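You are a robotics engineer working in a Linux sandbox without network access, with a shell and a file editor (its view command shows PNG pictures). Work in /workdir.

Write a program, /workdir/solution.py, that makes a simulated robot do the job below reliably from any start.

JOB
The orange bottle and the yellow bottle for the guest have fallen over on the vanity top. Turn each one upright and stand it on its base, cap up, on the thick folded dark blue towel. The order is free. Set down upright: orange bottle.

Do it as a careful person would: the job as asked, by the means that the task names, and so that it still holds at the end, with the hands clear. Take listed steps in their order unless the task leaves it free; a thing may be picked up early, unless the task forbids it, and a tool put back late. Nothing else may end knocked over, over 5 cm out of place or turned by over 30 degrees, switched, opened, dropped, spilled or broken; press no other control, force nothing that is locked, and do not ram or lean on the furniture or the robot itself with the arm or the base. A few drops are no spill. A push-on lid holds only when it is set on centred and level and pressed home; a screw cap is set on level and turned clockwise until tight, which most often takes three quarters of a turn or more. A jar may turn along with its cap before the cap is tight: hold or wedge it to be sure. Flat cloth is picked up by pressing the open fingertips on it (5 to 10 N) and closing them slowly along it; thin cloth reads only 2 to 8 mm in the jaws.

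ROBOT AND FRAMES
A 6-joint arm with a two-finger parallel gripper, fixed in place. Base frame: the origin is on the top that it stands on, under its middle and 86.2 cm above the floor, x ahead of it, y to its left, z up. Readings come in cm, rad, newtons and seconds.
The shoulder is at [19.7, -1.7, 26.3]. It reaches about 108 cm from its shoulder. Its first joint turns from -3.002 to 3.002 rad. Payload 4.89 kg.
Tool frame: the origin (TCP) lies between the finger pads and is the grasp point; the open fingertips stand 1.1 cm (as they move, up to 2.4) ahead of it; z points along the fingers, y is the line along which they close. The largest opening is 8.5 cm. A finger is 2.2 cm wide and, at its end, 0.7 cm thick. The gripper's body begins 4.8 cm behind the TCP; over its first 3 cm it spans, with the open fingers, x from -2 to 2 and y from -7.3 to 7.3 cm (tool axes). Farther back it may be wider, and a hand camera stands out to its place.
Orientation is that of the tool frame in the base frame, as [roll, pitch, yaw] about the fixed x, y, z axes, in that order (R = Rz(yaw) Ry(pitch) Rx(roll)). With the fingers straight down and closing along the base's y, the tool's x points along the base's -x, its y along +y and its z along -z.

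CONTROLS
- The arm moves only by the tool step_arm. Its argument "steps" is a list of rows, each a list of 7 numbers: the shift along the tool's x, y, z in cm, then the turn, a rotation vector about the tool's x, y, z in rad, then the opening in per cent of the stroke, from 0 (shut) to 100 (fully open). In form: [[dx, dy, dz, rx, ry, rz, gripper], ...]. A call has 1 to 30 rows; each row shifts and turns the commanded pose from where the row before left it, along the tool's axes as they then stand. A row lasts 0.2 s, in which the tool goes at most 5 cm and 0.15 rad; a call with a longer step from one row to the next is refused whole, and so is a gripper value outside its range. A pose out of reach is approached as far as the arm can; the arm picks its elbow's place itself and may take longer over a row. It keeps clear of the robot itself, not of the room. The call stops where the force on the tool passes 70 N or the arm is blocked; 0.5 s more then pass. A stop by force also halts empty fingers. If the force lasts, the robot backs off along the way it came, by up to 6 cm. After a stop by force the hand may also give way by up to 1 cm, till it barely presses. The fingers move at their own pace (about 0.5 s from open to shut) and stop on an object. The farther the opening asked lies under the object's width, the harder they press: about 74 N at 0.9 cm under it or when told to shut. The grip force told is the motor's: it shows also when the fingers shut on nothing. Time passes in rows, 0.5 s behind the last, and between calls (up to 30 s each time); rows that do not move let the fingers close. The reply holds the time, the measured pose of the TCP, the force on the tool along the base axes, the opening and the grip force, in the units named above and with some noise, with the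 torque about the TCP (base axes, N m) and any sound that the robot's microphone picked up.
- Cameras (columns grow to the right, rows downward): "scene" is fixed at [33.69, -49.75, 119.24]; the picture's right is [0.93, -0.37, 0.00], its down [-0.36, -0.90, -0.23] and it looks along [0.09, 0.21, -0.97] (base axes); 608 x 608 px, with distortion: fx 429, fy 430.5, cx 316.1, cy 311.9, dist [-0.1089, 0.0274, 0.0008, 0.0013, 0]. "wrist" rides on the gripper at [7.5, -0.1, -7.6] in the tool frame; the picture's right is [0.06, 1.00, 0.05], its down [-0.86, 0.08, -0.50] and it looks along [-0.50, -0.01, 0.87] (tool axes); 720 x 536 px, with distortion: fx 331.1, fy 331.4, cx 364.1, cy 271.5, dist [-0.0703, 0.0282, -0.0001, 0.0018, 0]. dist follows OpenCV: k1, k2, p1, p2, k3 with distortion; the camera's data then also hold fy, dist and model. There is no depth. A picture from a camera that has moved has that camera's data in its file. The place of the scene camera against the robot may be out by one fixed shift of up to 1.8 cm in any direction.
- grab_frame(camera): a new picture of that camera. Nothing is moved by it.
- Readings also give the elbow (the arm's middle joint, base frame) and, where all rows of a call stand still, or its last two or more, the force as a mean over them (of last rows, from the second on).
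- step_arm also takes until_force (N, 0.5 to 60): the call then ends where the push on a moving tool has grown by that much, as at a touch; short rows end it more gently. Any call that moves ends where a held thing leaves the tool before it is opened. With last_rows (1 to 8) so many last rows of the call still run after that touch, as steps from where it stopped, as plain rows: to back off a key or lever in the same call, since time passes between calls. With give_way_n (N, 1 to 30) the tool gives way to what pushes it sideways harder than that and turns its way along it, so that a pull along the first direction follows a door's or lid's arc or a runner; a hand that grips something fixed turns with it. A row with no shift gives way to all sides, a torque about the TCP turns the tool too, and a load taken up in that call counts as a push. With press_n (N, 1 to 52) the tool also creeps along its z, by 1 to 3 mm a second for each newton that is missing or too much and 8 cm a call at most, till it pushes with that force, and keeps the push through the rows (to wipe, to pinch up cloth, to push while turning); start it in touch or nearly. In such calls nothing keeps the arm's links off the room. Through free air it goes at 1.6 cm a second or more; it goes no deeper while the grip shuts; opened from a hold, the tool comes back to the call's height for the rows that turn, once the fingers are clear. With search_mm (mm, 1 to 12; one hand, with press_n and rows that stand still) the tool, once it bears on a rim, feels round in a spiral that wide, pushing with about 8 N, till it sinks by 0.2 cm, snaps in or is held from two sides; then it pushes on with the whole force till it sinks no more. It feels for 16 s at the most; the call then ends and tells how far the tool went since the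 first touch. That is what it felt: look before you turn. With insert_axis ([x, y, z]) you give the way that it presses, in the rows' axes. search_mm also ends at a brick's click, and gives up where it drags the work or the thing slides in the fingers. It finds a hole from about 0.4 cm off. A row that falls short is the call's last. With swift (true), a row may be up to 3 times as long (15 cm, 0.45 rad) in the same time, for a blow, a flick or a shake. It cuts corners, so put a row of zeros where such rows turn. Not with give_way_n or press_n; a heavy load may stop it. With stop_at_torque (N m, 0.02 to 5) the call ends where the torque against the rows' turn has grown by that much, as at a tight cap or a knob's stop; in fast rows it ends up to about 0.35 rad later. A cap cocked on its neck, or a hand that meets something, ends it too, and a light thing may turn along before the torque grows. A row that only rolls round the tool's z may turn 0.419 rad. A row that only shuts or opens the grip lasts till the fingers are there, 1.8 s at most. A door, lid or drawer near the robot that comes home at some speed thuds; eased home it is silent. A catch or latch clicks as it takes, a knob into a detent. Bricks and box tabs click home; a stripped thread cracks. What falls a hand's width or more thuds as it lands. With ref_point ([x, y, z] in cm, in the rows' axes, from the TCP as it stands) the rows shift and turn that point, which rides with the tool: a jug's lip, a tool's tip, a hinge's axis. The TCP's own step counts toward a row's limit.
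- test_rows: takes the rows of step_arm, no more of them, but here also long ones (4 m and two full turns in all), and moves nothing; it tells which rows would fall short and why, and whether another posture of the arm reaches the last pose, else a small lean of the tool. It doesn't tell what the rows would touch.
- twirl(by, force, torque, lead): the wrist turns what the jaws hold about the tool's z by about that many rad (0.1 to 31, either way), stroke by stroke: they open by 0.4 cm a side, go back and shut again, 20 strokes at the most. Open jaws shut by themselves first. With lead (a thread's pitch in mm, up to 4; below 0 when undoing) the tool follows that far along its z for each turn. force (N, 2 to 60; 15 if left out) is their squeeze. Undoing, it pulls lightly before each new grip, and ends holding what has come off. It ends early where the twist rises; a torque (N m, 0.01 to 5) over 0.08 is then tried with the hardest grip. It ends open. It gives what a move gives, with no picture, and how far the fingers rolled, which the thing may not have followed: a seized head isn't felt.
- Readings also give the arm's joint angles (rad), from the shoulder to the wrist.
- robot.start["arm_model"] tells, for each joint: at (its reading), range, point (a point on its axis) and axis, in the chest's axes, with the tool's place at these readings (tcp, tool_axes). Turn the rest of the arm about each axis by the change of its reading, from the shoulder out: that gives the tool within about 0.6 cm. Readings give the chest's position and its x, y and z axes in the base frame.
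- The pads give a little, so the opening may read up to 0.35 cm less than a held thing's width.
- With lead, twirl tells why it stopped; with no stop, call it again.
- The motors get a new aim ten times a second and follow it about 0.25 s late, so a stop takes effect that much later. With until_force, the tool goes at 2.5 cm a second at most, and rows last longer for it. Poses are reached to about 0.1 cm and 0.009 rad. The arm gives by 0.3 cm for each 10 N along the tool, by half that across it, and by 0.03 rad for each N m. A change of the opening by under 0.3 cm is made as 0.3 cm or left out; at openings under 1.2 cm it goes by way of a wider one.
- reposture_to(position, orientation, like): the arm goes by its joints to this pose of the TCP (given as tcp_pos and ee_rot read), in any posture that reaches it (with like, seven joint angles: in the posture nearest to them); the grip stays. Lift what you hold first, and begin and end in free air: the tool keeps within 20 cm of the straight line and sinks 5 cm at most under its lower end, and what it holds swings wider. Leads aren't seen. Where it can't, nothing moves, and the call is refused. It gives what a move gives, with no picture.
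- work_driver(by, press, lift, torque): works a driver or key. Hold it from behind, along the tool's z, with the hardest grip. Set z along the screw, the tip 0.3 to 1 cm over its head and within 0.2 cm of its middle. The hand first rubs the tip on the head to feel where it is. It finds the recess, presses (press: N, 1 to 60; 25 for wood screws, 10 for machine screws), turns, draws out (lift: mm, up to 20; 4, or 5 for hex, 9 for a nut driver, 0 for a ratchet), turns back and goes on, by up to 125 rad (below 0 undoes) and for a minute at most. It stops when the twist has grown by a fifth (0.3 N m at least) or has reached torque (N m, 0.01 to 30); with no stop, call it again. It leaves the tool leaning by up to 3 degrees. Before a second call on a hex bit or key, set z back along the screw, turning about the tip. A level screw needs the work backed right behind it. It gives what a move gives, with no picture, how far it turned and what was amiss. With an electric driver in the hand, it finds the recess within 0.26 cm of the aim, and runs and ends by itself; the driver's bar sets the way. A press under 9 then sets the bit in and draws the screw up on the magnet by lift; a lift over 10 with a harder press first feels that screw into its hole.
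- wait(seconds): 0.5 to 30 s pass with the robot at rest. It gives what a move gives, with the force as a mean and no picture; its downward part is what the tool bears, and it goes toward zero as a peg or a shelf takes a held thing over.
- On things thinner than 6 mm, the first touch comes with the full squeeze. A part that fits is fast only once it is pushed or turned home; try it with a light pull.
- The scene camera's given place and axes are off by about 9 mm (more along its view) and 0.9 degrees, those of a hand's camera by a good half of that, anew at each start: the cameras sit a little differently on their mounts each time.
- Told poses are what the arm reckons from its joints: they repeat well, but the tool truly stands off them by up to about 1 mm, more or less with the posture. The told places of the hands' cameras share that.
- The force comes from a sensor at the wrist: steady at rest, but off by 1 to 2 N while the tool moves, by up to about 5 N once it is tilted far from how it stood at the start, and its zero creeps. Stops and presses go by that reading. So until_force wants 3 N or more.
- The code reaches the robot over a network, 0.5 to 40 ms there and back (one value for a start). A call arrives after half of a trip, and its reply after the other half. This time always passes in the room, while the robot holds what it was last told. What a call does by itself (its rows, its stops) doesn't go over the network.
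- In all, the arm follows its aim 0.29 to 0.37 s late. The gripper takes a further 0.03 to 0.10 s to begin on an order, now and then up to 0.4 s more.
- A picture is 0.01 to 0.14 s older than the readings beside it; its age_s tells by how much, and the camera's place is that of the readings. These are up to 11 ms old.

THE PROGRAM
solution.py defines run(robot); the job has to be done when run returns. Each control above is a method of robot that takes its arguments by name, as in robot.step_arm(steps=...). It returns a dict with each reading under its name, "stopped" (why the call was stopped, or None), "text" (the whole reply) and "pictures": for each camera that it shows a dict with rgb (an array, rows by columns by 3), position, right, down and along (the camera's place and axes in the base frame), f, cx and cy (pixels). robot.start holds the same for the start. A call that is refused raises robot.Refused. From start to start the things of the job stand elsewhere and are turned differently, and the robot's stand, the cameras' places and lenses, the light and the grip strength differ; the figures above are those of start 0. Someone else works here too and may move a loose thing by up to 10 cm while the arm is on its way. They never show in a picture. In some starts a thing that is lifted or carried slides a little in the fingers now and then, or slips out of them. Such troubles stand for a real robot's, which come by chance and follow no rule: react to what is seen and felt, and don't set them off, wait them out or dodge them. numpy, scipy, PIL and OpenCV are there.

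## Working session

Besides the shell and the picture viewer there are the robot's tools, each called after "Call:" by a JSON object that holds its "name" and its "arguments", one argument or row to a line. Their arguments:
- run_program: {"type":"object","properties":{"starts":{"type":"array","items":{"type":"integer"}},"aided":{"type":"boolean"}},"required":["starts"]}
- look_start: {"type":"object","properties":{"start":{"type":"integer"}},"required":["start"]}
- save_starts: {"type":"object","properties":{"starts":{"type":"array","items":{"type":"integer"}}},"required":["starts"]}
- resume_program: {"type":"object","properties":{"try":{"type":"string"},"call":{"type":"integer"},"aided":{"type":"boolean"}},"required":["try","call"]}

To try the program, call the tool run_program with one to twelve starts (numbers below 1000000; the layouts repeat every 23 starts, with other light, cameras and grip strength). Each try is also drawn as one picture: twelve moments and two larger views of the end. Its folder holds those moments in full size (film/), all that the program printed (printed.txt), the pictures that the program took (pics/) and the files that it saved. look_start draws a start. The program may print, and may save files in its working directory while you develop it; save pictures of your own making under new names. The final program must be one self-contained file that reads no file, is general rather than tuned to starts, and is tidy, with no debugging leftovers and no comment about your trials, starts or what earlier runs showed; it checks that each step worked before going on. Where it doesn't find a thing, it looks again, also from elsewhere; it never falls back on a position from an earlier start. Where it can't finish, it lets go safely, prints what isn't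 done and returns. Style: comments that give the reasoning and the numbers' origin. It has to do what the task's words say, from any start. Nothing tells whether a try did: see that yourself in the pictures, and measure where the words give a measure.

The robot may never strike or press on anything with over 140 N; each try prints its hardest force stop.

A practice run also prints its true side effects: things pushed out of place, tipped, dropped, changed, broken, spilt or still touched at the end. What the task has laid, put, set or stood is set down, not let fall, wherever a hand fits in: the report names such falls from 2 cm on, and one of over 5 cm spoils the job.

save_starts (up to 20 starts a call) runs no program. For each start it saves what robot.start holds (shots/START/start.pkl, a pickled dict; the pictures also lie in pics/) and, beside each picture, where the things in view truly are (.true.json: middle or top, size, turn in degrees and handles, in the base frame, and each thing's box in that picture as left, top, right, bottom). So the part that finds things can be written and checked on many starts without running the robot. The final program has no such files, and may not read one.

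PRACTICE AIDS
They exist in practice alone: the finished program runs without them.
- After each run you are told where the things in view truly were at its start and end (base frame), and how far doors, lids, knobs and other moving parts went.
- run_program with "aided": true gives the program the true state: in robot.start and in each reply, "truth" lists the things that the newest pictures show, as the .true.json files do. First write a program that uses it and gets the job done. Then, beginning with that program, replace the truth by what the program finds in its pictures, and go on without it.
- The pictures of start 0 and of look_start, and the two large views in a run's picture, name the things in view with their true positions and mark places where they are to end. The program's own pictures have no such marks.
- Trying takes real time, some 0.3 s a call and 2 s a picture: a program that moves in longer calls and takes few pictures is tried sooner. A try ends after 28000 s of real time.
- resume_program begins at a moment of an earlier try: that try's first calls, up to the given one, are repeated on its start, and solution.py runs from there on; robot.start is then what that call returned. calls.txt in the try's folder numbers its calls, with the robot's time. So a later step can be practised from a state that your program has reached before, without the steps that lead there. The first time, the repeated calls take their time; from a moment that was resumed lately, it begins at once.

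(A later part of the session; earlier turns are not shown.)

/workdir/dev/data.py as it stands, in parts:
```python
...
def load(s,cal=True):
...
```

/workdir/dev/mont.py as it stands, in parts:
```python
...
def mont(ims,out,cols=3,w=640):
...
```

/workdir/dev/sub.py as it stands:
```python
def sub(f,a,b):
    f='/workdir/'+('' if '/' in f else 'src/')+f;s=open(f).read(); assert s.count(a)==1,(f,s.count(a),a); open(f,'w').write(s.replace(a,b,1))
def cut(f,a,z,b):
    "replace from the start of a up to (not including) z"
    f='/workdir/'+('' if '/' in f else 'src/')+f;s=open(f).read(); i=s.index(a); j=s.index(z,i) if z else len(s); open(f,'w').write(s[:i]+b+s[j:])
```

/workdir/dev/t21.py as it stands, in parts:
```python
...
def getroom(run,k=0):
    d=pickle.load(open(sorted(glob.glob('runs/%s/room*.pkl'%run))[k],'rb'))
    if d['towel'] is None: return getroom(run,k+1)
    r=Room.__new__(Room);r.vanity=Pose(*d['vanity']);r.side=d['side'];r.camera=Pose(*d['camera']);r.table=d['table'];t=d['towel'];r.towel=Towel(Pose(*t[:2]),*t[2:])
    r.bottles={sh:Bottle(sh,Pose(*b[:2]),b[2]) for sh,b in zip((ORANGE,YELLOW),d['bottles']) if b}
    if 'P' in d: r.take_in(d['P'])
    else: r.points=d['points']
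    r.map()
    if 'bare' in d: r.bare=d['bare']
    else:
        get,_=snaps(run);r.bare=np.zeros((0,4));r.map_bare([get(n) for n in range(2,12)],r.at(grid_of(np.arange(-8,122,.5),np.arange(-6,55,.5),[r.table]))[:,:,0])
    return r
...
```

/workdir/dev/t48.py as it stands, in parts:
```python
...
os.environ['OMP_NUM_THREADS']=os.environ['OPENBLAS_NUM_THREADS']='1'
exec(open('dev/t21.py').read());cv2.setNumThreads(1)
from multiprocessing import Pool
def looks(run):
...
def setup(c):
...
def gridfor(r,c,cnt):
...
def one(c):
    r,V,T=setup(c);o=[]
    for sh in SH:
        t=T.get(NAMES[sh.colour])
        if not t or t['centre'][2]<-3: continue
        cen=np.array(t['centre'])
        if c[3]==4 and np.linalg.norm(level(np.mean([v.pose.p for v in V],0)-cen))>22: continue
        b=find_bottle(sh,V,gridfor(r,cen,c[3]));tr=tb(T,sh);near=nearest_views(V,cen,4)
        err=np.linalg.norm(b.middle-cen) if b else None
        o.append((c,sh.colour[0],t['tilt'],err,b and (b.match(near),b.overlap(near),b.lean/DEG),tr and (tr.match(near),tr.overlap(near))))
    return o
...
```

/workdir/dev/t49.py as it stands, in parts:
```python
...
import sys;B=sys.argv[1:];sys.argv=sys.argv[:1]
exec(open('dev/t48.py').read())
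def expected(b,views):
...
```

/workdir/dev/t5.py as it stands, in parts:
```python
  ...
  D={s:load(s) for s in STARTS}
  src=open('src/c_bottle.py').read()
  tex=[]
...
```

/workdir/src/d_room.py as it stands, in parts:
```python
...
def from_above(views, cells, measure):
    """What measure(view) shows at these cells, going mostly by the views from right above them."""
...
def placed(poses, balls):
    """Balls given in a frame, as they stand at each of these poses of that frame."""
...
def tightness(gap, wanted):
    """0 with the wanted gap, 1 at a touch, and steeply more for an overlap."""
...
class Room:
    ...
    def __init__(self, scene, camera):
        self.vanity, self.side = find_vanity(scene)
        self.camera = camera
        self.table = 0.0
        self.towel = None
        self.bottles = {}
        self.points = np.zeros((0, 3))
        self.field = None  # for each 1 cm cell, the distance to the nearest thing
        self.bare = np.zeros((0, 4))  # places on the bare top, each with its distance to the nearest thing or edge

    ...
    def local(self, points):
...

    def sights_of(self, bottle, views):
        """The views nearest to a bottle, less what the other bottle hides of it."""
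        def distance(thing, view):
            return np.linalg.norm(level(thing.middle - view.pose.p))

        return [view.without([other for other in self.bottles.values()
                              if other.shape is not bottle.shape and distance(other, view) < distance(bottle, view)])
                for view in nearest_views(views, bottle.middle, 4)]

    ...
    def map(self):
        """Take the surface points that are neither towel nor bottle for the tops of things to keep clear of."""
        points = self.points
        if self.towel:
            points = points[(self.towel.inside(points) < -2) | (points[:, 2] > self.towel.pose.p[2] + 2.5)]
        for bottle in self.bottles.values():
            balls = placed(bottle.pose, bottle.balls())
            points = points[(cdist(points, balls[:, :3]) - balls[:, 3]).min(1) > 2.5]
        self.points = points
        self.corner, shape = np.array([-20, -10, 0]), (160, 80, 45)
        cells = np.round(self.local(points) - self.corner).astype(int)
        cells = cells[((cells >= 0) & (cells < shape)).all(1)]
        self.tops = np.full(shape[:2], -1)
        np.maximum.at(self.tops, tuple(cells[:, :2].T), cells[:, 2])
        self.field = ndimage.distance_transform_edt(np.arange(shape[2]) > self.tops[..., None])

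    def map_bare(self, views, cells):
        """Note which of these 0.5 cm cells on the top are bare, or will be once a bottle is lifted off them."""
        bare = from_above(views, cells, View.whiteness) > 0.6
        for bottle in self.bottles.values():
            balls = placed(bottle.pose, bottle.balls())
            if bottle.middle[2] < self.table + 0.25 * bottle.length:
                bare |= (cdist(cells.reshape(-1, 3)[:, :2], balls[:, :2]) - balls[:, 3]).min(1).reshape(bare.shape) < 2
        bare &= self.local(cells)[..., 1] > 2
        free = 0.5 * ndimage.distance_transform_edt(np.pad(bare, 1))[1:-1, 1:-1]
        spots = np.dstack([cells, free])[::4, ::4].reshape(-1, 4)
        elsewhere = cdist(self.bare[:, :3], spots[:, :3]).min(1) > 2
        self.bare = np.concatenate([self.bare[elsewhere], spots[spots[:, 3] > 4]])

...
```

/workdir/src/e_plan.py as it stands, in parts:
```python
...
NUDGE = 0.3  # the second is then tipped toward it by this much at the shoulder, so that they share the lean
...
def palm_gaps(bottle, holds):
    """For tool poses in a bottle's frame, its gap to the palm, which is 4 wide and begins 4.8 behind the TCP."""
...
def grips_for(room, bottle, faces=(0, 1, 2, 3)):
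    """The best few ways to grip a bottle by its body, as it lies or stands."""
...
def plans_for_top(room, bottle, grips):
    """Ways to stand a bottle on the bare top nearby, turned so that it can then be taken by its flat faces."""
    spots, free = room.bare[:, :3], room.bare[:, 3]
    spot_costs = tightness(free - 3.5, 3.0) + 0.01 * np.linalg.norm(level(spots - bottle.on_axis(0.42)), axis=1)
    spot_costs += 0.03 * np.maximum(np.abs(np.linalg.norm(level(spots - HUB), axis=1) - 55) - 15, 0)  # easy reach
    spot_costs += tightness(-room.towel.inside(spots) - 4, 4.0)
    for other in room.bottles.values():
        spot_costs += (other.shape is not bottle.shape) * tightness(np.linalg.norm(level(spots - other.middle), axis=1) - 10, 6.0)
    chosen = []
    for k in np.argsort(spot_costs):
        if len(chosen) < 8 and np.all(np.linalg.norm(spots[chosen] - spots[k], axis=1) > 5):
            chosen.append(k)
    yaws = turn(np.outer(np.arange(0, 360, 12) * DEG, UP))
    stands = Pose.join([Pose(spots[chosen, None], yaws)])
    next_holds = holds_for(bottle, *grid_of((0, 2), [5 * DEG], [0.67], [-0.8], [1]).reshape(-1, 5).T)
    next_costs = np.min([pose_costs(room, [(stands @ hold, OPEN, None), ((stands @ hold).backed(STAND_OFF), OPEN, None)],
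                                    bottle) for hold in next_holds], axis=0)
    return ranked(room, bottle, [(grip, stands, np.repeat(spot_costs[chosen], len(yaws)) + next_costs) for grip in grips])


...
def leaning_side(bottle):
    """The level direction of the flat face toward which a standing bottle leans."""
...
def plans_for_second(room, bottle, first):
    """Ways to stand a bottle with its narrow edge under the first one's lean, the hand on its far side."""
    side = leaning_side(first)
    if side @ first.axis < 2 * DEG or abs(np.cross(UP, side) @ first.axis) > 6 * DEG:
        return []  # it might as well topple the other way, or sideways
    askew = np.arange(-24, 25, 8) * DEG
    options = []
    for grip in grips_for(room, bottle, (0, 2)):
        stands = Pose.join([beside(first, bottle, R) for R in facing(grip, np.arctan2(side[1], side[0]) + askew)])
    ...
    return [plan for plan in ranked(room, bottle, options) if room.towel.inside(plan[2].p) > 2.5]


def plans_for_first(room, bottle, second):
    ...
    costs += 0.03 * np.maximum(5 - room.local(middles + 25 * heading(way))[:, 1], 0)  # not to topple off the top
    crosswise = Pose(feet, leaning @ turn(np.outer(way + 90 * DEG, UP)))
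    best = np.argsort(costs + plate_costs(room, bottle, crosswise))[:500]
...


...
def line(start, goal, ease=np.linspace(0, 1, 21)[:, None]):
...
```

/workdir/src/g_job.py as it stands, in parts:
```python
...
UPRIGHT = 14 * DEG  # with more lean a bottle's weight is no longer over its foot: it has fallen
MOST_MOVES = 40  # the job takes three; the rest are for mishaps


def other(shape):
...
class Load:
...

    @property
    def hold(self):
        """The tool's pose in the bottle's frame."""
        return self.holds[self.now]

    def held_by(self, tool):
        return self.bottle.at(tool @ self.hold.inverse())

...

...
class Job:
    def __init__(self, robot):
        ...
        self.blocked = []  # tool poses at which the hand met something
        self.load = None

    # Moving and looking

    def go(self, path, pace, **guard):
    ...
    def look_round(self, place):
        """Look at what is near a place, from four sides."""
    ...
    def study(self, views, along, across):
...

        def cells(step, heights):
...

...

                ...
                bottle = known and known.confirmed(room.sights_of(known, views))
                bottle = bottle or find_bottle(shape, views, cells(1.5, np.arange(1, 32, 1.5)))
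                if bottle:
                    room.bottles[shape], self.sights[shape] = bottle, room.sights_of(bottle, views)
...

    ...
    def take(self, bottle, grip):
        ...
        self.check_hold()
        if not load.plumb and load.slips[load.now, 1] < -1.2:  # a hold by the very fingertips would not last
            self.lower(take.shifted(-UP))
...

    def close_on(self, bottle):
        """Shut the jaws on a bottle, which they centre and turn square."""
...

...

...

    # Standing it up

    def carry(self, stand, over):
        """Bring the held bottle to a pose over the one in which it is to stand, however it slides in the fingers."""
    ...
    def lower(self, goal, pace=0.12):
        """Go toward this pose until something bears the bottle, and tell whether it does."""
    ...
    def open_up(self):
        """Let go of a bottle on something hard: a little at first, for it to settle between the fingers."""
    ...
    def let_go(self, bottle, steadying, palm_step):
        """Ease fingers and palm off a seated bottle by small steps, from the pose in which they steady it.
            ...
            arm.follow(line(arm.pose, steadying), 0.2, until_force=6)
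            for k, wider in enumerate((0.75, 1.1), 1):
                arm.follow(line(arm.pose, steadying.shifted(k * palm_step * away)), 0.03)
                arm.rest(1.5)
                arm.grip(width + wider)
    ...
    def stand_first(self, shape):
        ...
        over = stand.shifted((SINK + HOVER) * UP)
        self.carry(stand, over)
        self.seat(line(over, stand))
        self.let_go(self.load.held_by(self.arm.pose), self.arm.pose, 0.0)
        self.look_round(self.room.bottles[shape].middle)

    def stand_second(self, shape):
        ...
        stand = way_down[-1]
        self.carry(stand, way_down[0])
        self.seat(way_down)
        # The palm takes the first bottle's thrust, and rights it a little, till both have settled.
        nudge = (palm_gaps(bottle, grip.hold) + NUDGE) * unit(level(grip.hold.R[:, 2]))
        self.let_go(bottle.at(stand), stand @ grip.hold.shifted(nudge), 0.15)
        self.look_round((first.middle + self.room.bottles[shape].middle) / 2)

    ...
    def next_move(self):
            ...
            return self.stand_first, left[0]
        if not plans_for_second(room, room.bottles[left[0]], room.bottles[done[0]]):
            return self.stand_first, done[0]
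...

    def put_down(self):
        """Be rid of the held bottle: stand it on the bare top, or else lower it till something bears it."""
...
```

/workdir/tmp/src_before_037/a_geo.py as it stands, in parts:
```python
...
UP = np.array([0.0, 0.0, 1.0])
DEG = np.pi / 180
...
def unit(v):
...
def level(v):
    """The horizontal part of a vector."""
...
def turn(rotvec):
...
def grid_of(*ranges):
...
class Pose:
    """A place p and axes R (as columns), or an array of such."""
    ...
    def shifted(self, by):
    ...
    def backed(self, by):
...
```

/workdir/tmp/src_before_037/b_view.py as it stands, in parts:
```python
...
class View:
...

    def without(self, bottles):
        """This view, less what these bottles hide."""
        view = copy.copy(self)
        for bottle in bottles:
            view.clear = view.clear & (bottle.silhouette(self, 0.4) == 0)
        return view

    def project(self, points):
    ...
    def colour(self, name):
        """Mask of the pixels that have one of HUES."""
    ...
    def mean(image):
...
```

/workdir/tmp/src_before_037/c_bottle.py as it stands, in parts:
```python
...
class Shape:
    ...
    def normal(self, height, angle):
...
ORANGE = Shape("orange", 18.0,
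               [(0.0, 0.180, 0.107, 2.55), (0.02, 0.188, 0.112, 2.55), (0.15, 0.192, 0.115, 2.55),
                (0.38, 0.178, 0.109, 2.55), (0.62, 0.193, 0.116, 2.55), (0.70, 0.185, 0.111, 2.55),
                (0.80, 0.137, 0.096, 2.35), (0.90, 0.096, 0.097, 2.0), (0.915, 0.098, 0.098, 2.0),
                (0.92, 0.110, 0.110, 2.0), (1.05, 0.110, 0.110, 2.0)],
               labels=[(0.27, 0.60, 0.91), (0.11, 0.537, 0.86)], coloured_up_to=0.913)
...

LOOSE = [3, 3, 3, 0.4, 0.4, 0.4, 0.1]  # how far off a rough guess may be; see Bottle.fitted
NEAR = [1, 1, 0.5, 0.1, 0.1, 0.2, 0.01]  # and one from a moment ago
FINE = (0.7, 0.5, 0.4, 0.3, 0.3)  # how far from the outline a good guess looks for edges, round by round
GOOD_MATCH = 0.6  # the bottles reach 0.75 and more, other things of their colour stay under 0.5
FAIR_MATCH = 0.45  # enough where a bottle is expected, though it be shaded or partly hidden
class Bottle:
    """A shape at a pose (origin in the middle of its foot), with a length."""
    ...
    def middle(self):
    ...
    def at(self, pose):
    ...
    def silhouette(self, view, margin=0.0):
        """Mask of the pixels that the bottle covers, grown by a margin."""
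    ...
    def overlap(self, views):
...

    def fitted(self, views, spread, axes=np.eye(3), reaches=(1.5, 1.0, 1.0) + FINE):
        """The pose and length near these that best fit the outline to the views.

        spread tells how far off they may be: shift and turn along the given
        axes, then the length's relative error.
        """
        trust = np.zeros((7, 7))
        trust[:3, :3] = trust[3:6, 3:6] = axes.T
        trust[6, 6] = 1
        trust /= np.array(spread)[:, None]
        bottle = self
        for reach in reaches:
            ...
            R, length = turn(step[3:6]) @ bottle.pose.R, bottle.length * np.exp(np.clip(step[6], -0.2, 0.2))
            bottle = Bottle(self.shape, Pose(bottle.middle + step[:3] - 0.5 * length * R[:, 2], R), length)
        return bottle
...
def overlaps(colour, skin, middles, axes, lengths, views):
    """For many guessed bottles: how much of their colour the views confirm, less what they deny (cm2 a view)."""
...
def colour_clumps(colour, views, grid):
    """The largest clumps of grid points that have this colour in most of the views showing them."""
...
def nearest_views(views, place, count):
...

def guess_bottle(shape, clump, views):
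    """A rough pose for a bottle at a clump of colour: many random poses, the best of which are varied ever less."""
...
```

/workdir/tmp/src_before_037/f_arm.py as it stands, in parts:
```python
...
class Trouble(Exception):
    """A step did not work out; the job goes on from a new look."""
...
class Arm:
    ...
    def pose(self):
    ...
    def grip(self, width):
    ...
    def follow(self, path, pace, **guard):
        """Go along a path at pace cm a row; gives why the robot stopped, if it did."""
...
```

View /workdir/tmp/a.png

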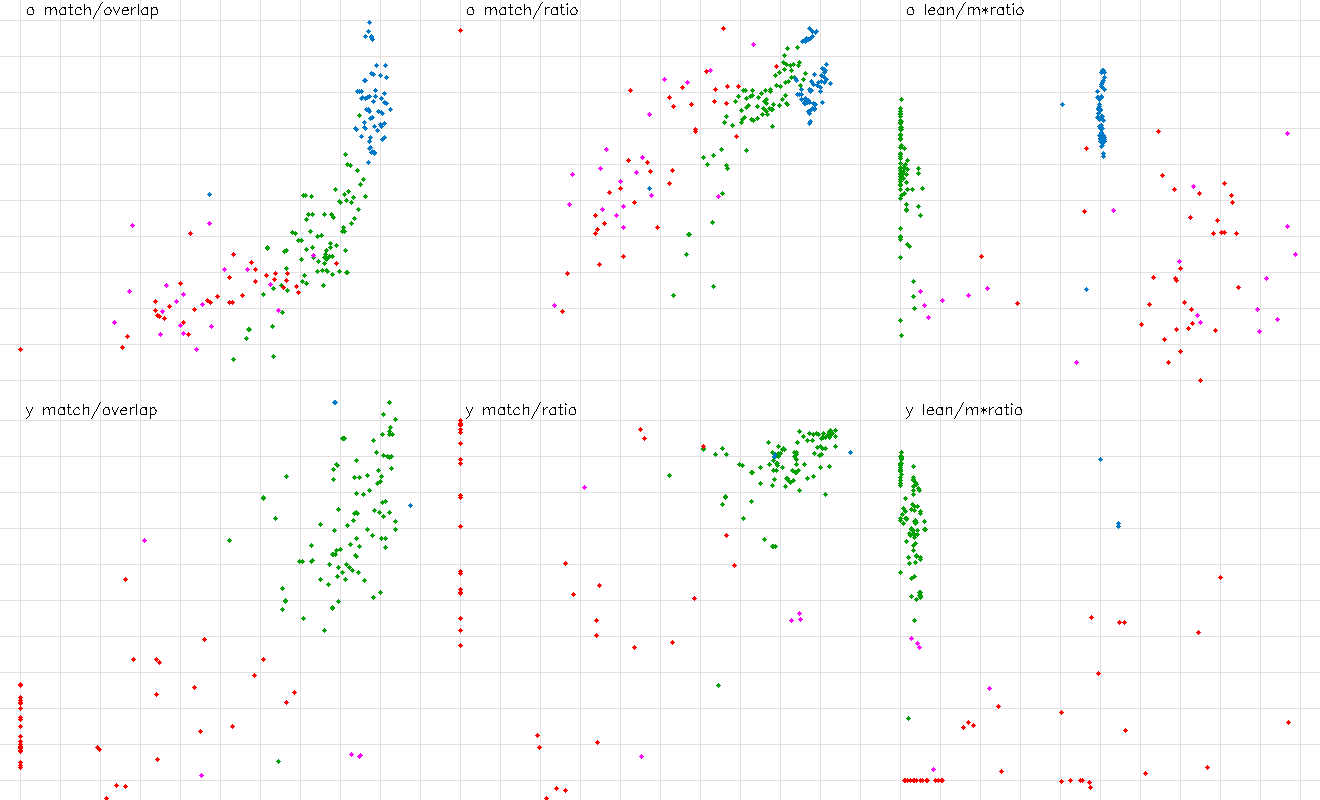

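```bash
cd /workdir && cat > tmp/p.py <<'EOF'
exec(open('/workdir/dev/sub.py').read())
cut('c_bottle.py','def guess_bottle(',None,'''def guess_bottle(shape, clump, views, lean, sizes):
    """A rough guess at a bottle with about this lean: many random poses, the best of which are varied ever less."""
    random, count = np.random.default_rng(0), 3000 if lean else 1500
    angles = random.uniform(0, 2 * np.pi, (count, 3))
    angles[:, 1] = random.normal(lean, 0.25 if lean else 0.08, count)
    axes = Rotation.from_euler("ZYZ", angles).as_matrix()
    lengths = random.uniform(*sizes, count)
    middles = random.choice(clump, count) + axes[:, :, 2] * (random.uniform(-0.4, 0.5, count) * lengths)[:, None]
    for spread in (1.2, 1.0, 0.8, 0.6, 0.4, 0.3):
        best = np.repeat(np.argsort(-overlaps(shape.colour, shape.coarse_skin, middles, axes, lengths, views))[:30], 20)
        noise = random.normal(0, spread, (len(best), 7)) * [0.7, 0.7, 1.2, *[0.12 if lean else 0.04] * 2, 0.4, 0.6]
        noise[::20] = 0
        middles, axes = middles[best] + noise[:, :3], axes[best] @ turn(noise[:, 3:6])
        lengths = np.clip(lengths[best] + noise[:, 6], *sizes)
    k = overlaps(shape.colour, shape.coarse_skin, middles, axes, lengths, views).argmax()
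    return Bottle(shape, Pose(middles[k], axes[k]).backed(0.5 * lengths[k]), lengths[k])


def credible(bottle, views):
    """Whether a bottle could rest like this, and shows as much colour as a real one does from above (cm2)."""
    return bottle.lean < 110 * DEG and bottle.overlap(views) > (5 if bottle.lean < 20 * DEG else 20)


def find_bottle(shape, views, grid, length=None):
    """The bottle of this shape (and length, if that is known) that the views show among the grid's points, or None."""
    sizes = np.multiply((0.97, 1.03), length) if length else np.multiply((0.83, 1.17), shape.usual_length)
    found = []
    for clump, lean in itertools.product(colour_clumps(shape.colour, views, grid), (0, np.pi / 2)):
        near = nearest_views(views, clump.mean(0), 4)
        guess = len(near) > 1 and guess_bottle(shape, clump, near, lean, sizes)
        if not guess or guess.overlap(near) < (12 if lean else 3):
            continue
        # A bottle looks much the same end for end or rolled over, so each of these is fitted too.
        fits = [guess.at(Pose(guess.middle, guess.pose.R @ turn([flip, 0, 0]) @ turn(roll * UP)).backed(guess.length / 2))
                for flip in {0, 2 * lean} for roll in np.arange(6) * np.pi / 3]
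        for keep, reaches in ((3, (2.0, 1.5, 1.0, 0.7)), (1, (1.5, 1.0, 1.0) + FINE)):
            fits = [fit.fitted(near, LOOSE + [0.01 if length else 0.1], reaches) for fit in fits]
            fits = sorted(fits, key=lambda fit: -fit.overlap(near) * fit.match(near))[:keep]
        best, match = fits[0], fits[0].match(near)
        if 0.95 * sizes[0] < best.length < 1.05 * sizes[1] and match > GOOD_MATCH and credible(best, near):
            found.append((match * best.overlap(near), best))
    return max(found, key=lambda entry: entry[0])[1] if found else None
''')
sub('c_bottle.py','LOOSE = [3, 3, 3, 0.4, 0.4, 0.4, 0.1]','LOOSE = [3, 3, 3, 0.4, 0.4, 0.4]')
sub('c_bottle.py','GOOD_MATCH = 0.6  # the bottles reach 0.75 and more, other things of their colour stay under 0.5','GOOD_MATCH = 0.55  # the bottles mostly reach 0.75 and more')
sub('c_bottle.py','def fitted(self, views, spread, axes=np.eye(3), reaches','def fitted(self, views, spread, reaches')
sub('c_bottle.py','''        spread tells how far off they may be: shift and turn along the given
        axes, then the length's relative error.
        """
        trust = np.zeros((7, 7))
        trust[:3, :3] = trust[3:6, 3:6] = axes.T
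        trust[6, 6] = 1
        trust /= np.array(spread)[:, None]
''','''        spread tells how far off they may be: shift, turn and the length's relative error.
        """
        trust = np.diag(1 / np.array(spread))
''')
sub('c_bottle.py','Pose(bottle.middle + step[:3] - 0.5 * length * R[:, 2], R)','Pose(bottle.middle + step[:3], R).backed(length / 2)')
sub('b_view.py','''    def without(self, bottles):
        """This view, less what these bottles hide."""
        view = copy.copy(self)
        for bottle in bottles:
            view.clear = view.clear & (bottle.silhouette(self, 0.4) == 0)
        return view
''','''    def without(self, bottles, colour=None):
        """This view, less what these bottles hide; what has the given colour is in front of them."""
        view = copy.copy(self)
        in_front = self.colour(colour) > 0 if colour else False
        for bottle in bottles:
            view.clear = view.clear & ((bottle.silhouette(self, 0.4) == 0) | in_front)
        return view
''')
sub('g_job.py','''                bottle = bottle or find_bottle(shape, views, cells(1.5, np.arange(1, 32, 1.5)))
''','''                if not bottle:
                    unhidden = [view.without(room.bottles.values(), shape.colour) for view in views]
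                    bottle = find_bottle(shape, unhidden, cells(1.5, np.arange(1, 32, 1.5)), known and known.length)
''')
sub('dev/t48.py',"b=find_bottle(sh,V,gridfor(r,cen,c[3]))","b=find_bottle(sh,[v.without([x for x in r.bottles.values() if x.shape is not sh],sh.colour) for v in V],gridfor(r,cen,c[3]),c[1] and getroom(c[0]).bottles.get(sh) and getroom(c[0]).bottles[sh].length)")
EOF
python tmp/p.py; grep -n "fitted(" src/*.py; time python dev/t48.py 034 036 037 o
```

```text
src/c_bottle.py:203:    def fitted(self, views, spread, reaches=(1.5, 1.0, 1.0) + FINE):
src/c_bottle.py:234:        seen = self.fitted(views, NEAR)
src/c_bottle.py:315:            fits = [fit.fitted(near, LOOSE + [0.01 if length else 0.1], reaches) for fit in fits]
src/g_job.py:194:        seen = bottle.fitted(views, NEAR)
37/19 1 29 4 o tilt 0 err None None | true 0.64 14.15
37/20 3 46 10 o tilt 0 err None None | true 0.35 -0.31
37/20 4 56 10 o tilt 0 err None None | true 0.26 -4.42
37/20 5 60 4 o tilt 0 err None None | true 0.00 nan
37/20 6 64 4 o tilt 0 err None None | true 0.00 nan
37/20 7 68 4 o tilt 0 err None None | true 0.00 nan
6 of 111/workdir/src/c_bottle.py:258: RuntimeWarning: invalid value encountered in divide
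  return total / len(views)

real	3m47.236s
user	7m21.082s
sys	0m2.190s
```

```bash
cd /workdir && cat > tmp/p.py <<'EOF'
exec(open('/workdir/dev/sub.py').read())
cut('d_room.py','''        for bottle in self.bottles.values():
            balls = placed(bottle.pose, bottle.balls())
            if bottle.middle[2] <''','''        bare &= self.local''','''        hidden = np.zeros_like(bare)
        for bottle in self.bottles.values():
            balls = placed(bottle.pose, bottle.balls())
            if self.on_top(bottle):
                hidden |= (np.linalg.norm(cells[..., None, :2] - balls[:, :2], axis=-1) - balls[:, 3]).min(-1) < 2
        # Under a bottle and in its shadow, the top is taken to be as it is next to that.
        bare = bare[tuple(ndimage.distance_transform_edt(hidden, return_indices=True)[1])]
''')
sub('d_room.py','''    def sights_of(''','''    def on_top(self, bottle):
        """Whether a bottle stands or lies on the hard top."""
        return bottle.middle[2] - self.table < (0.5 if bottle.lean < 45 * DEG else 0.2) * bottle.length + 1.2

    def sights_of(''')
EOF
python tmp/p.py; cat > dev/t51.py <<'EOF'
import sys;B=sys.argv[1:];sys.argv=sys.argv[:1]
exec(open('dev/t48.py').read())
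ims=[]
for a in B:
    run,k=a.split(':');c=looks(run)[int(k)];r,V,T=setup(c);r.bare=np.zeros((0,4))
    cells=r.at(grid_of(np.arange(10,110,.5),np.arange(-6,55,.5),[r.table]))[:,:,0]
    r.map_bare([v.without(r.bottles.values()) for v in V],cells)
    im=np.dstack([from_above(V,cells,lambda v:v.rgb[:,:,j]) for j in (2,1,0)]).astype(np.uint8).transpose(1,0,2);im=cv2.resize(im,None,fx=2,fy=2)
    px=lambda p:tuple(((r.local(p)[:2]-[10,-6])*4).astype(int).tolist())
    for s in r.bare: cv2.circle(im,px(s[:3]),1,(0,160,0) if s[3]>6.5 else (0,0,255),-1)
    O=r.bottles[ORANGE];P=plans_for_top(r,O,grips_for(r,O));cv2.circle(im,px(P[0][2].p),12,(255,0,255),1);cv2.putText(im,a+' %.2f'%P[0][0],(5,14),0,.5,(0,255,255))
    ims.append(im)
mont(ims,'tmp/a.png',4,400)
EOF
python dev/t51.py 037_start2:0 037_start2:1 037_start2:2 037_start2:3 037_start16:0 037_start17:0 037_start18:0 037_start19:0 037_start20:0 037_start21:0 037_start22:0 034_start0:0
```

```text
(no output)
```

View /workdir/tmp/a.png

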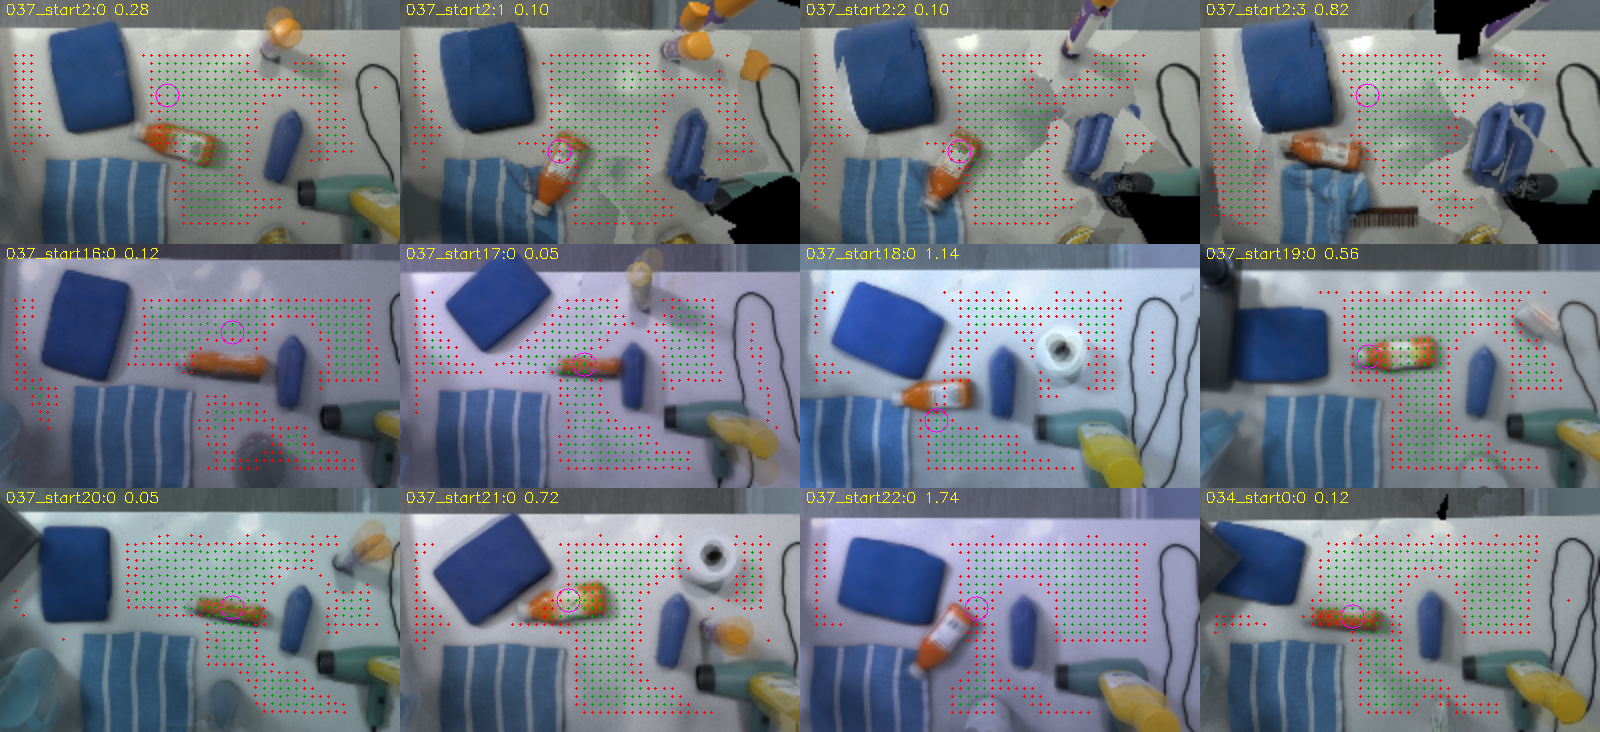

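```bash
cd /workdir && cat > tmp/p.py <<'EOF'
exec(open('/workdir/dev/sub.py').read())
sub('e_plan.py','spot_costs = tightness(free - 3.5, 3.0) + 0.01','spot_costs = 2 * tightness(free - 3.5, 6.5) + 0.01')
sub('e_plan.py','''    if side @ first.axis < 2 * DEG or abs(np.cross(UP, side) @ first.axis) > 6 * DEG:
        return []  # it might as well topple the other way, or sideways
''','''''')
sub('e_plan.py','''    crosswise = Pose(feet''','''    for dent in room.dents:  # where it did not stand well before
        costs += tightness(np.linalg.norm(level(feet - dent), axis=1), 4.0)
    crosswise = Pose(feet''')
sub('d_room.py','''        self.field = None  #''','''        self.dents = []  # where the first bottle has been stood on the towel
        self.field = None  #''')
sub('g_job.py','''MOST_MOVES = 40  # the job takes three; the rest are for mishaps
''','''MOST_MOVES = 40  # the job takes three; the rest are for mishaps
MOST_REGRIPS = 8  # after so many, a loose hold has to do
''')
sub('g_job.py','''    def held_by(self, tool):''','''    @property
    def loose(self):
        """Whether it has slid out to the fingertips, or hangs by its neck, where the pads no longer keep it straight."""
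        along, across, turned = self.slips[self.now]
        return across < -1.2 or (self.bottle.lean < UPRIGHT and (along > 2.75 or abs(turned) > 6 * DEG))

    def held_by(self, tool):''')
sub('g_job.py','''        self.load = None

    # Moving''','''        self.load = None
        self.regrips = 0

    # Moving''')
cut('g_job.py','''        if not load.plumb and load.slips''','''    def close_on''','''        self.check_firm(take if self.room.on_top(seen) else None)

''')
sub('g_job.py','''    # Standing it up
''','''    def check_firm(self, put_back=None):
        """Give up a loose hold for a new one; with a tool pose, the bottle is put back there at once."""
        if self.load.loose and self.regrips < MOST_REGRIPS:
            self.regrips += 1
            if put_back is not None:
                self.lower(put_back.shifted(-UP))
                self.open_up()
            raise Trouble("the bottle slid too far in the fingers")

    # Standing it up
''')
sub('g_job.py','''        self.carry(stand, over)
''','''        self.carry(stand, over)
        self.check_firm()
        self.room.dents.append(stand.p)
''')
sub('g_job.py','''        self.carry(stand, way_down[0])
''','''        self.carry(stand, way_down[0])
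        self.check_firm()
''')
cut('g_job.py','''        nudge = (palm_gaps''','''        self.look_round((first''','''        hold = grip.hold.shifted(min(self.load.hold.p[2] - grip.hold.p[2], 1.5) * UP)
        nudge = (palm_gaps(bottle, hold) + NUDGE) * unit(level(hold.R[:, 2]))
        self.let_go(bottle.at(stand), stand @ hold.shifted(nudge), 0.15)
''')
sub('g_job.py','''            for k, wider in enumerate((0.75, 1.1), 1):
                arm.follow(line(arm.pose, steadying.shifted(k * palm_step * away)), 0.03)
''','''            for wider in (0.75, 1.1):
                arm.follow(line(arm.pose, arm.pose.shifted(palm_step * away)), 0.03)
''')
cut('g_job.py','''        if not plans_for_second(room''','''    def put_down''','''        first = room.bottles[done[0]]
        side = leaning_side(first)
        # With too little lean it may topple the other way; leaning sideways, it may slide off the second's edge.
        sound = side @ first.axis > 2 * DEG and abs(np.cross(UP, side) @ first.axis) < (2.4 + 0.6 * len(room.dents)) * DEG
        if not (sound and plans_for_second(room, room.bottles[left[0]], first)):
            return self.stand_first, done[0]
        return self.stand_second, left[0]

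''')
sub('dev/t21.py',"r.table=d['table'];","r.table=d['table'];r.dents=[];")
EOF
python tmp/p.py && ./build.sh dev; (python dev/t48.py 034 037 y > tmp/t48y.txt 2>&1 &)
```

```text
(no output)
```

Call:
{"name": "run_program", "arguments": {
  "starts": [2,20,21,11,6,8],
  "aided": true
}}

```text
start 2: the program ran to its end; ended at 371 s after 213 calls; force stops 0; side effects: none; picture: runs/038_start2/film.png
truly, at the start (base frame, cm): shower gel bottle middle [58.0, 18.3, 1.7], turned -68.0 degrees; folded hand towel middle [38.9, 0.6, 1.9]; junior shampoo bottle middle [100.4, 35.1, 18.7], turned -174.0 degrees; bath salts lid middle [29.4, 59.0, 7.9], turned 143.0 degrees; left mirror door middle [22.6, 53.3, 69.2], turned to 0.0 degrees (shut 0.0, open 105.0); spray bottle middle [4.3, 51.6, 13.8], turned 76.0 degrees; measuring jug middle [8.1, 29.8, 7.1], turned 60.0 degrees; lid middle [15.9, 58.7, 4.4], turned 4.0 degrees; bath salts jar middle [29.4, 59.0, 3.8], turned 143.0 degrees; face cloth middle [38.4, 36.4, -0.4], its own corners [[51.7, 53.6, -0.4], [21.9, 50.1, -0.3], [25.4, 19.6, -0.4], [55.6, 23.8, -0.3]], 100% lying open; body butter jar middle [15.9, 58.7, 1.9], turned 4.0 degrees
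truly, at the end (base frame, cm): shower gel bottle middle [40.0, 4.2, 11.9], turned 63.0 degrees; folded hand towel middle [38.9, 0.5, 1.5]; junior shampoo bottle middle [37.7, -1.7, 12.9], turned -27.0 degrees; junior shampoo bottle flip lid middle [38.9, -0.9, 24.1], turned to -0.0 degrees (shut 0.0, open 150.0); shower gel bottle flip lid middle [39.9, 4.5, 22.1], turned to -0.0 degrees (shut 0.0, open 150.0)
truly, parts that move: left mirror door turns from 0 (shut) to 105 (open) degrees: 0 at the start, 0 to 0 on the way, 0 at the end; shower gel bottle flip lid turns from 0 (shut) to 150 (open) degrees: 0 at the start, 0 to 0.1 on the way, -0 at the end; junior shampoo bottle flip lid turns from 0 (shut) to 150 (open) degrees: -0 at the start, -0 to -0 on the way, -0 at the end; cream cleanser flip lid turns from 0 (shut) to 150 (open) degrees: -0 at the start, -0 to -0 on the way, -0 at the end; hair dryer switch slides from 0 (shut) to 19 (open) mm: -0 at the start, -0 to -0 on the way, -0 at the end; toothbrush button slides from 0 (shut) to 2 (open) mm: -0 at the start, -0 to -0 on the way, -0 at the end

start 20: the program ran to its end; ended at 282 s after 176 calls; force stops 0; side effects: none; picture: runs/038_start20/film.png
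truly, at the start (base frame, cm): shower gel bottle middle [60.2, -39.2, 3.1], turned 55.0 degrees; folded hand towel middle [26.9, -20.3, 2.3]; junior shampoo bottle middle [94.7, -53.2, 17.4], turned 138.0 degrees; spray bottle trigger middle [44.1, 22.2, 22.3], turned to -0.0 degrees (shut 0.0, open 20.0); left mirror door middle [59.7, 12.2, 64.7], turned to 0.0 degrees (shut 0.0, open 105.0); measuring jug middle [36.7, 3.9, 7.1], turned 10.0 degrees; soap pump middle [73.3, -22.3, 18.0], slid to -0.0 (shut 0.0, open 1.3); spray bottle middle [47.3, 23.9, 13.3], turned 28.0 degrees; lid middle [59.9, 15.1, 4.6], turned -46.0 degrees; bath salts lid middle [73.3, 8.9, 7.8], turned 130.0 degrees; face cloth middle [57.6, -9.2, 0.1], its own corners [[77.1, -7.8, 0.0], [56.9, 10.7, 0.2], [37.9, -10.5, 0.1], [59.4, -28.9, 0.3]], 100% lying open; body butter jar middle [59.9, 15.1, 2.3], turned -46.0 degrees; bath salts jar middle [73.3, 8.9, 4.1], turned 130.0 degrees
truly, at the end (base frame, cm): shower gel bottle middle [25.1, -22.0, 11.2], turned 62.0 degrees; folded hand towel middle [26.9, -20.2, 2.0]; junior shampoo bottle middle [27.7, -17.1, 12.0], turned -30.0 degrees; junior shampoo bottle flip lid middle [27.5, -17.4, 22.0], turned to -0.0 degrees (shut 0.0, open 150.0); shower gel bottle flip lid middle [25.4, -22.1, 20.3], turned to -0.0 degrees (shut 0.0, open 150.0); measuring jug middle [36.7, 3.9, 7.1], turned 10.0 degrees; face cloth middle [57.6, -9.2, 0.1], its own corners [[77.1, -7.8, 0.0], [56.9, 10.7, 0.2], [37.9, -10.5, 0.1], [59.4, -28.9, 0.3]], 100% lying open; soap pump middle [73.3, -22.3, 18.0], slid to -0.0 (shut 0.0, open 1.3); sponge middle [19.7, 9.8, 1.4]; left mirror door middle [59.7, 12.2, 64.7], turned to 0.0 degrees (shut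 0.0, open 105.0)
truly, parts that move: spray bottle trigger turns from 0 (shut) to 20 (open) degrees: -0 at the start, -0 to -0 on the way, -0 at the end; left mirror door turns from 0 (shut) to 105 (open) degrees: 0 at the start, 0 to 0 on the way, 0 at the end; soap pump slides from 0 (shut) to 13 (open) mm: -0 at the start, -0 to -0 on the way, -0 at the end; junior shampoo bottle flip lid turns from 0 (shut) to 150 (open) degrees: -0 at the start, -0 to -0 on the way, -0 at the end; right mirror door turns from 0 (shut) to 105 (open) degrees: 0 at the start, 0 to 0 on the way, 0 at the end; shower gel bottle flip lid turns from 0 (shut) to 150 (open) degrees: 0 at the start, 0 to 0 on the way, -0 at the end; hair dryer switch slides from 0 (shut) to 18 (open) mm: -0 at the start, -0 to -0 on the way, -0 at the end; toothbrush button slides from 0 (shut) to 2 (open) mm: -0 at the start, -0 to -0 on the way, -0 at the end

start 21: the program ran to its end; ended at 283 s after 168 calls; force stops 0; side effects: none; picture: runs/038_start21/film.png
truly, at the start (base frame, cm): shower gel bottle middle [55.6, 13.2, 2.0], turned 86.0 degrees; folded hand towel middle [39.0, 3.2, 2.3]; junior shampoo bottle middle [100.2, 35.1, 19.6], turned -174.0 degrees; shower gel bottle flip lid middle [44.9, 13.9, 2.0], turned to 0.0 degrees (shut 0.0, open 150.0)
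truly, at the end (base frame, cm): shower gel bottle middle [42.0, 2.1, 12.7], turned 167.0 degrees; folded hand towel middle [38.9, 3.2, 1.8]; junior shampoo bottle middle [35.3, 2.0, 13.4], turned -103.0 degrees; junior shampoo bottle flip lid middle [35.4, -0.1, 25.1], turned to -0.0 degrees (shut 0.0, open 150.0); shower gel bottle flip lid middle [41.8, 2.0, 23.4], turned to -0.0 degrees (shut 0.0, open 150.0); face cloth middle [38.1, 37.2, -0.1], its own corners [[51.8, 54.4, 0.1], [21.7, 51.2, 0.0], [24.9, 20.6, -0.1], [55.1, 24.4, 0.1]], 100% lying open; cream cleanser flip lid middle [64.5, 45.3, 22.3], turned to -0.0 degrees (shut 0.0, open 150.0); measuring jug middle [10.5, 34.1, 7.4], turned -26.0 degrees
truly, parts that move: shower gel bottle flip lid turns from 0 (shut) to 150 (open) degrees: 0 at the start, 0 to 0 on the way, -0 at the end; junior shampoo bottle flip lid turns from 0 (shut) to 150 (open) degrees: -0 at the start, -0 to -0 on the way, -0 at the end; cream cleanser flip lid turns from 0 (shut) to 150 (open) degrees: -0 at the start, -0 to -0 on the way, -0 at the end; hair dryer switch slides from 0 (shut) to 19 (open) mm: -0 at the start, -0 to -0 on the way, -0 at the end; toothbrush button slides from 0 (shut) to 2 (open) mm: -0 at the start, -0 to -0 on the way, -0 at the end

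start 11: the program ran to its end; ended at 388 s after 242 calls; force stops 0; side effects: none; picture: runs/038_start11/film.png
truly, at the start (base frame, cm): shower gel bottle middle [59.9, 1.9, 1.5], turned 85.0 degrees; folded hand towel middle [35.6, 0.5, 1.7]; junior shampoo bottle middle [95.4, 18.0, 18.6], turned 178.0 degrees; shower gel bottle flip lid middle [49.5, 2.8, 1.5], turned to 0.0 degrees (shut 0.0, open 150.0); toilet roll middle [65.1, 24.4, 4.4], turned 68.0 degrees
truly, at the end (base frame, cm): shower gel bottle middle [38.2, -0.8, 11.6], turned -179.0 degrees; folded hand towel middle [35.5, 0.4, 1.2]; junior shampoo bottle middle [31.7, -0.8, 12.6], turned -90.0 degrees; junior shampoo bottle flip lid middle [32.0, -0.7, 24.1], turned to -0.0 degrees (shut 0.0, open 150.0); shower gel bottle flip lid middle [37.7, -0.8, 22.0], turned to -0.0 degrees (shut 0.0, open 150.0)
truly, parts that move: shower gel bottle flip lid turns from 0 (shut) to 150 (open) degrees: 0 at the start, 0 to 0 on the way, -0 at the end; junior shampoo bottle flip lid turns from 0 (shut) to 150 (open) degrees: -0 at the start, -0 to -0 on the way, -0 at the end; hair dryer switch slides from 0 (shut) to 19 (open) mm: -0 at the start, -0 to -0 on the way, -0 at the end; toothbrush button slides from 0 (shut) to 2 (open) mm: -0 at the start, -0 to -0 on the way, -0 at the end

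start 6: the program ran to its end; ended at 829 s after 483 calls; force stops 0; side effects: none; picture: runs/038_start6/film.png
truly, at the start (base frame, cm): shower gel bottle middle [65.2, 4.6, 1.5], turned 89.0 degrees; folded hand towel middle [41.7, 2.7, 1.9]; junior shampoo bottle middle [107.8, 19.6, 17.7], turned 176.0 degrees; shower gel bottle flip lid middle [55.6, 4.8, 1.5], turned to 0.0 degrees (shut 0.0, open 150.0); face cloth middle [49.8, 31.9, -0.4], its own corners [[65.5, 45.5, 0.5], [36.6, 47.8, -0.3], [34.6, 18.5, -0.4], [63.6, 17.1, -0.2]], 100% lying open; measuring jug middle [22.6, 26.8, 6.8], turned -15.0 degrees
truly, at the end (base frame, cm): shower gel bottle middle [43.0, 3.5, 11.2], turned 168.0 degrees; folded hand towel middle [41.6, 2.8, 1.4]; junior shampoo bottle middle [37.0, 4.3, 12.0], turned -103.0 degrees; junior shampoo bottle flip lid middle [37.2, 3.0, 22.6], turned to -0.0 degrees (shut 0.0, open 150.0); shower gel bottle flip lid middle [42.2, 3.4, 20.8], turned to -0.0 degrees (shut 0.0, open 150.0); measuring jug middle [22.6, 26.8, 6.8], turned -15.0 degrees; face cloth middle [49.8, 31.9, -0.4], its own corners [[65.5, 45.5, 0.5], [36.6, 47.8, -0.3], [34.6, 18.5, -0.4], [63.6, 17.1, -0.2]], 100% lying open
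truly, parts that move: shower gel bottle flip lid turns from 0 (shut) to 150 (open) degrees: 0 at the start, 0 to 0 on the way, -0 at the end; junior shampoo bottle flip lid turns from 0 (shut) to 150 (open) degrees: -0 at the start, -0 to -0 on the way, -0 at the end; right mirror door turns from 0 (shut) to 105 (open) degrees: 0 at the start, 0 to 0 on the way, 0 at the end; top left vanity drawer slides from 0 (shut) to 634 (open) mm: 0 at the start, 0 to 0 on the way, 0 at the end; second left vanity drawer slides from 0 (shut) to 634 (open) mm: -0 at the start, -0 to -0 on the way, -0 at the end; hair dryer switch slides from 0 (shut) to 19 (open) mm: -0 at the start, -0 to -0 on the way, -0 at the end; left mirror door turns from 0 (shut) to 105 (open) degrees: 0 at the start, 0 to 0 on the way, 0 at the end; toothbrush button slides from 0 (shut) to 2 (open) mm: -0 at the start, -0 to -0 on the way, -0 at the end

start 8: the program ran to its end; ended at 380 s after 234 calls; force stops 0; side effects: none; picture: runs/038_start8/film.png
truly, at the start (base frame, cm): shower gel bottle middle [54.1, 23.2, 1.8], turned -101.0 degrees; folded hand towel middle [45.7, 4.9, 1.8]; junior shampoo bottle middle [89.7, 30.2, 17.6], turned -175.0 degrees; cream cleanser flip lid middle [85.0, 1.2, 20.4], turned to -0.0 degrees (shut 0.0, open 150.0); cream cleanser middle [84.9, 1.2, 9.6], turned 76.0 degrees
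truly, at the end (base frame, cm): shower gel bottle middle [46.7, 4.3, 11.2], turned -157.0 degrees; folded hand towel middle [45.7, 4.8, 1.4]; junior shampoo bottle middle [41.0, 2.5, 12.1], turned -66.0 degrees; junior shampoo bottle flip lid middle [40.6, 3.8, 22.7], turned to -0.0 degrees (shut 0.0, open 150.0); shower gel bottle flip lid middle [46.2, 4.6, 20.8], turned to -0.0 degrees (shut 0.0, open 150.0)
truly, parts that move: cream cleanser flip lid turns from 0 (shut) to 150 (open) degrees: -0 at the start, -0 to -0 on the way, -0 at the end; junior shampoo bottle flip lid turns from 0 (shut) to 150 (open) degrees: -0 at the start, -0 to -0 on the way, -0 at the end; shower gel bottle flip lid turns from 0 (shut) to 150 (open) degrees: 0 at the start, 0 to 0.1 on the way, -0 at the end; hair dryer switch slides from 0 (shut) to 18 (open) mm: -0 at the start, -0 to -0 on the way, -0 at the end; toothbrush button slides from 0 (shut) to 2 (open) mm: -0 at the start, -0 to -0 on the way, -0 at the end; top left vanity drawer slides from 0 (shut) to 615 (open) mm: 0 at the start, 0 to 0 on the way, 0 at the end
```

```bash
cd /workdir; cp -r src tmp/src_038; cat tmp/t48y.txt; python dev/t45.py 038; python dev/ew.py 038_start6 | cut -c1-260
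```

```text
34/13 8 91 4 y tilt 7 err None None | true 0.12 21.52
1 of 59
38/11 1st[3.71 -0.62] (0.0,-5.1)>(4.3,-6.2) | 1st[3.75 1.66] (-0.0,-4.4)>(-0.0,-4.4) | 2nd (0.0,0.0)>Y(0.5,-1.5) O(-2.8,0.1)
38/2 1st[-3.36 1.54] (-0.3,-5.4)~(2,0,0)>(-0.6,-6.6) | 2nd (0.0,0.0)~(1,0.5,0)>Y(-3.6,-6.4) O(-1.3,-1.3)
38/20 1st[3.23 0.72] (-2.6,5.7)~(1,0.5,0)>(-0.2,7.1) | 2nd (2.5,0.7)~(0,0.5,0)>Y(0.1,2.1) O(-0.3,2.0)
38/21 1st[3.65 1.24] (-0.9,-5.1)>(-0.8,-5.1) | 2nd (1.6,0.3)~(-0.5,1,0)>Y(-9.7,-2.9) O(-0.9,-0.8)
38/6 1st[3.52 -0.2] (-2.8,-5.0)~(1,0.5,0)>(3.4,-5.3) | 1st[5. 1.89] (-1.6,-5.4)~(0.5,0.5,0)>(7.0,-5.9) | 1st[5.01 -1.81] (-0.0,-5.0)>(-2.6,-5.5) | 2nd (-0.6,-0.1)>Y(-6.5,-2.8) O(-4.6,-1.5)
38/8 1st[-3.48 0.49] (0.3,-6.1)>(6.4,-6.4) | 1st[-4.99 -1.91] (0.2,-4.8)>(3.7,-6.3) | 2nd (0.5,1.1)~(1,1.5,0)>Y(7.2,-0.9) O(-2.0,2.9)
== 038_start6 
 34.1 0.71 tilt20.0 h0.420 s0.80 cam+1 w 6.41 uv [-22.52 0.23]  91 LEFT !!85.1 'the orange bottle has slipped out of the fingers') LOOK recover OK 
 105.8 0.54 tilt20.0 h0.420 s0.40 cam+1 w 6.40 uv [-22.29 -5.78]  89 [#73s w6.5 O4] (-0.2,-3.8)~(-0.5,1,16) [#76s w6.5 O13] (0.2,12.6)~(-0.5,1,16) [#82s w7.0 O26] [#85s w8.5 O49] !!156.9 'the orange bottle is not where it was') [#90s w8.5 O35] [#91s w8.5 O46] 
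 176.8 0.19 tilt40.0 h0.420 s0.80 cam-1 w 6.44 uv [-28.99 -20.44]  90 LEFT !!210.5 'the orange bottle has slipped out of the fingers') LOOK recover OK 
 231.0 0.69 tilt10.0 h0.420 s0.40 cam+1 w 6.47 uv [-20.91 -3.34]  LEFT !!259.0 'the orange bottle has slipped out of the fingers') LOOK recover OK 
 280.9 1.42 tilt30.0 h0.420 s0.80 cam-1 w 6.46 uv [-27.75 -23.36]  96 [#166s w6.9 O15] (-8.1,-11.8) (-8.4,-12.3) [#175s w7.5 O90] !!332.2 'the orange bottle is not where it was') LOOK recover OK 
 352.8 2.66 tilt30.0 h0.420 s0.80 cam+1 w 6.46 uv [-23.15 -8.95]  93 [#206s w7.0 O46] [#207s w6.7 O6] (-5.7,-2.8)~(0.5,-1.5,-8) [#210s w6.5 O11] (-2.4,-10.7)~(0.5,-1.5,-8) [#217s w8.1 O0] !!411.1 'the orange bottle is not where it was') LOOK recover OK 
 431.0 0.80 tilt20.0 h0.670 s-0.40 cam-1 w 4.50 uv [ 3.52 -0.2 ]  (-0.1,0.5) [#248s w4.5 Y3] (-1.7,-4.7)~(1,0.5,0) (-1.8,-4.3)~(1,0.5,0) [#256s w4.5 Y6] (-2.8,-5.0)~(1,0.5,0) LOOK stand_first OK 
 522.8 0.02 tilt0.0 h0.670 s-0.40 cam+1 w 4.49 uv [5. 1.89]  (3.8,-5.3) (-0.5,-4.8) (-0.6,-4.3) (-1.6,-5.4)~(0.5,0.5,0) [#318s w4.9 Y10] LOOK stand_first OK 
 610.1 0.08 tilt10.0 h0.670 s-0.40 cam+1 w 4.48 uv [ 5.01 -1.81]  (6.9,-6.6) [#359s w4.5 Y5] (-0.1,-5.0) (0.5,-4.9) (-0.0,-5.0) LOOK stand_first OK 
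 698.2 0.49 tilt10.0 h0.670 s-0.80 cam+1 w 4.14 uv [-1.59 -1.03]  (-0.2,0.8)~(3,-0.5,0) !!724.3 'the bottle slid too far in the fingers') LOOK recover OK 
 744.5 0.06 tilt10.0 h0.670 s-0.80 cam+1 w 4.14 uv [-1.59 -1.03]  (0.0,0.0) (0.0,0.0) (0.0,0.0) [#450s w4.2 Y9] (-0.6,-0.1) [#456s w4.7 O5] LOOK stand_second OK
```

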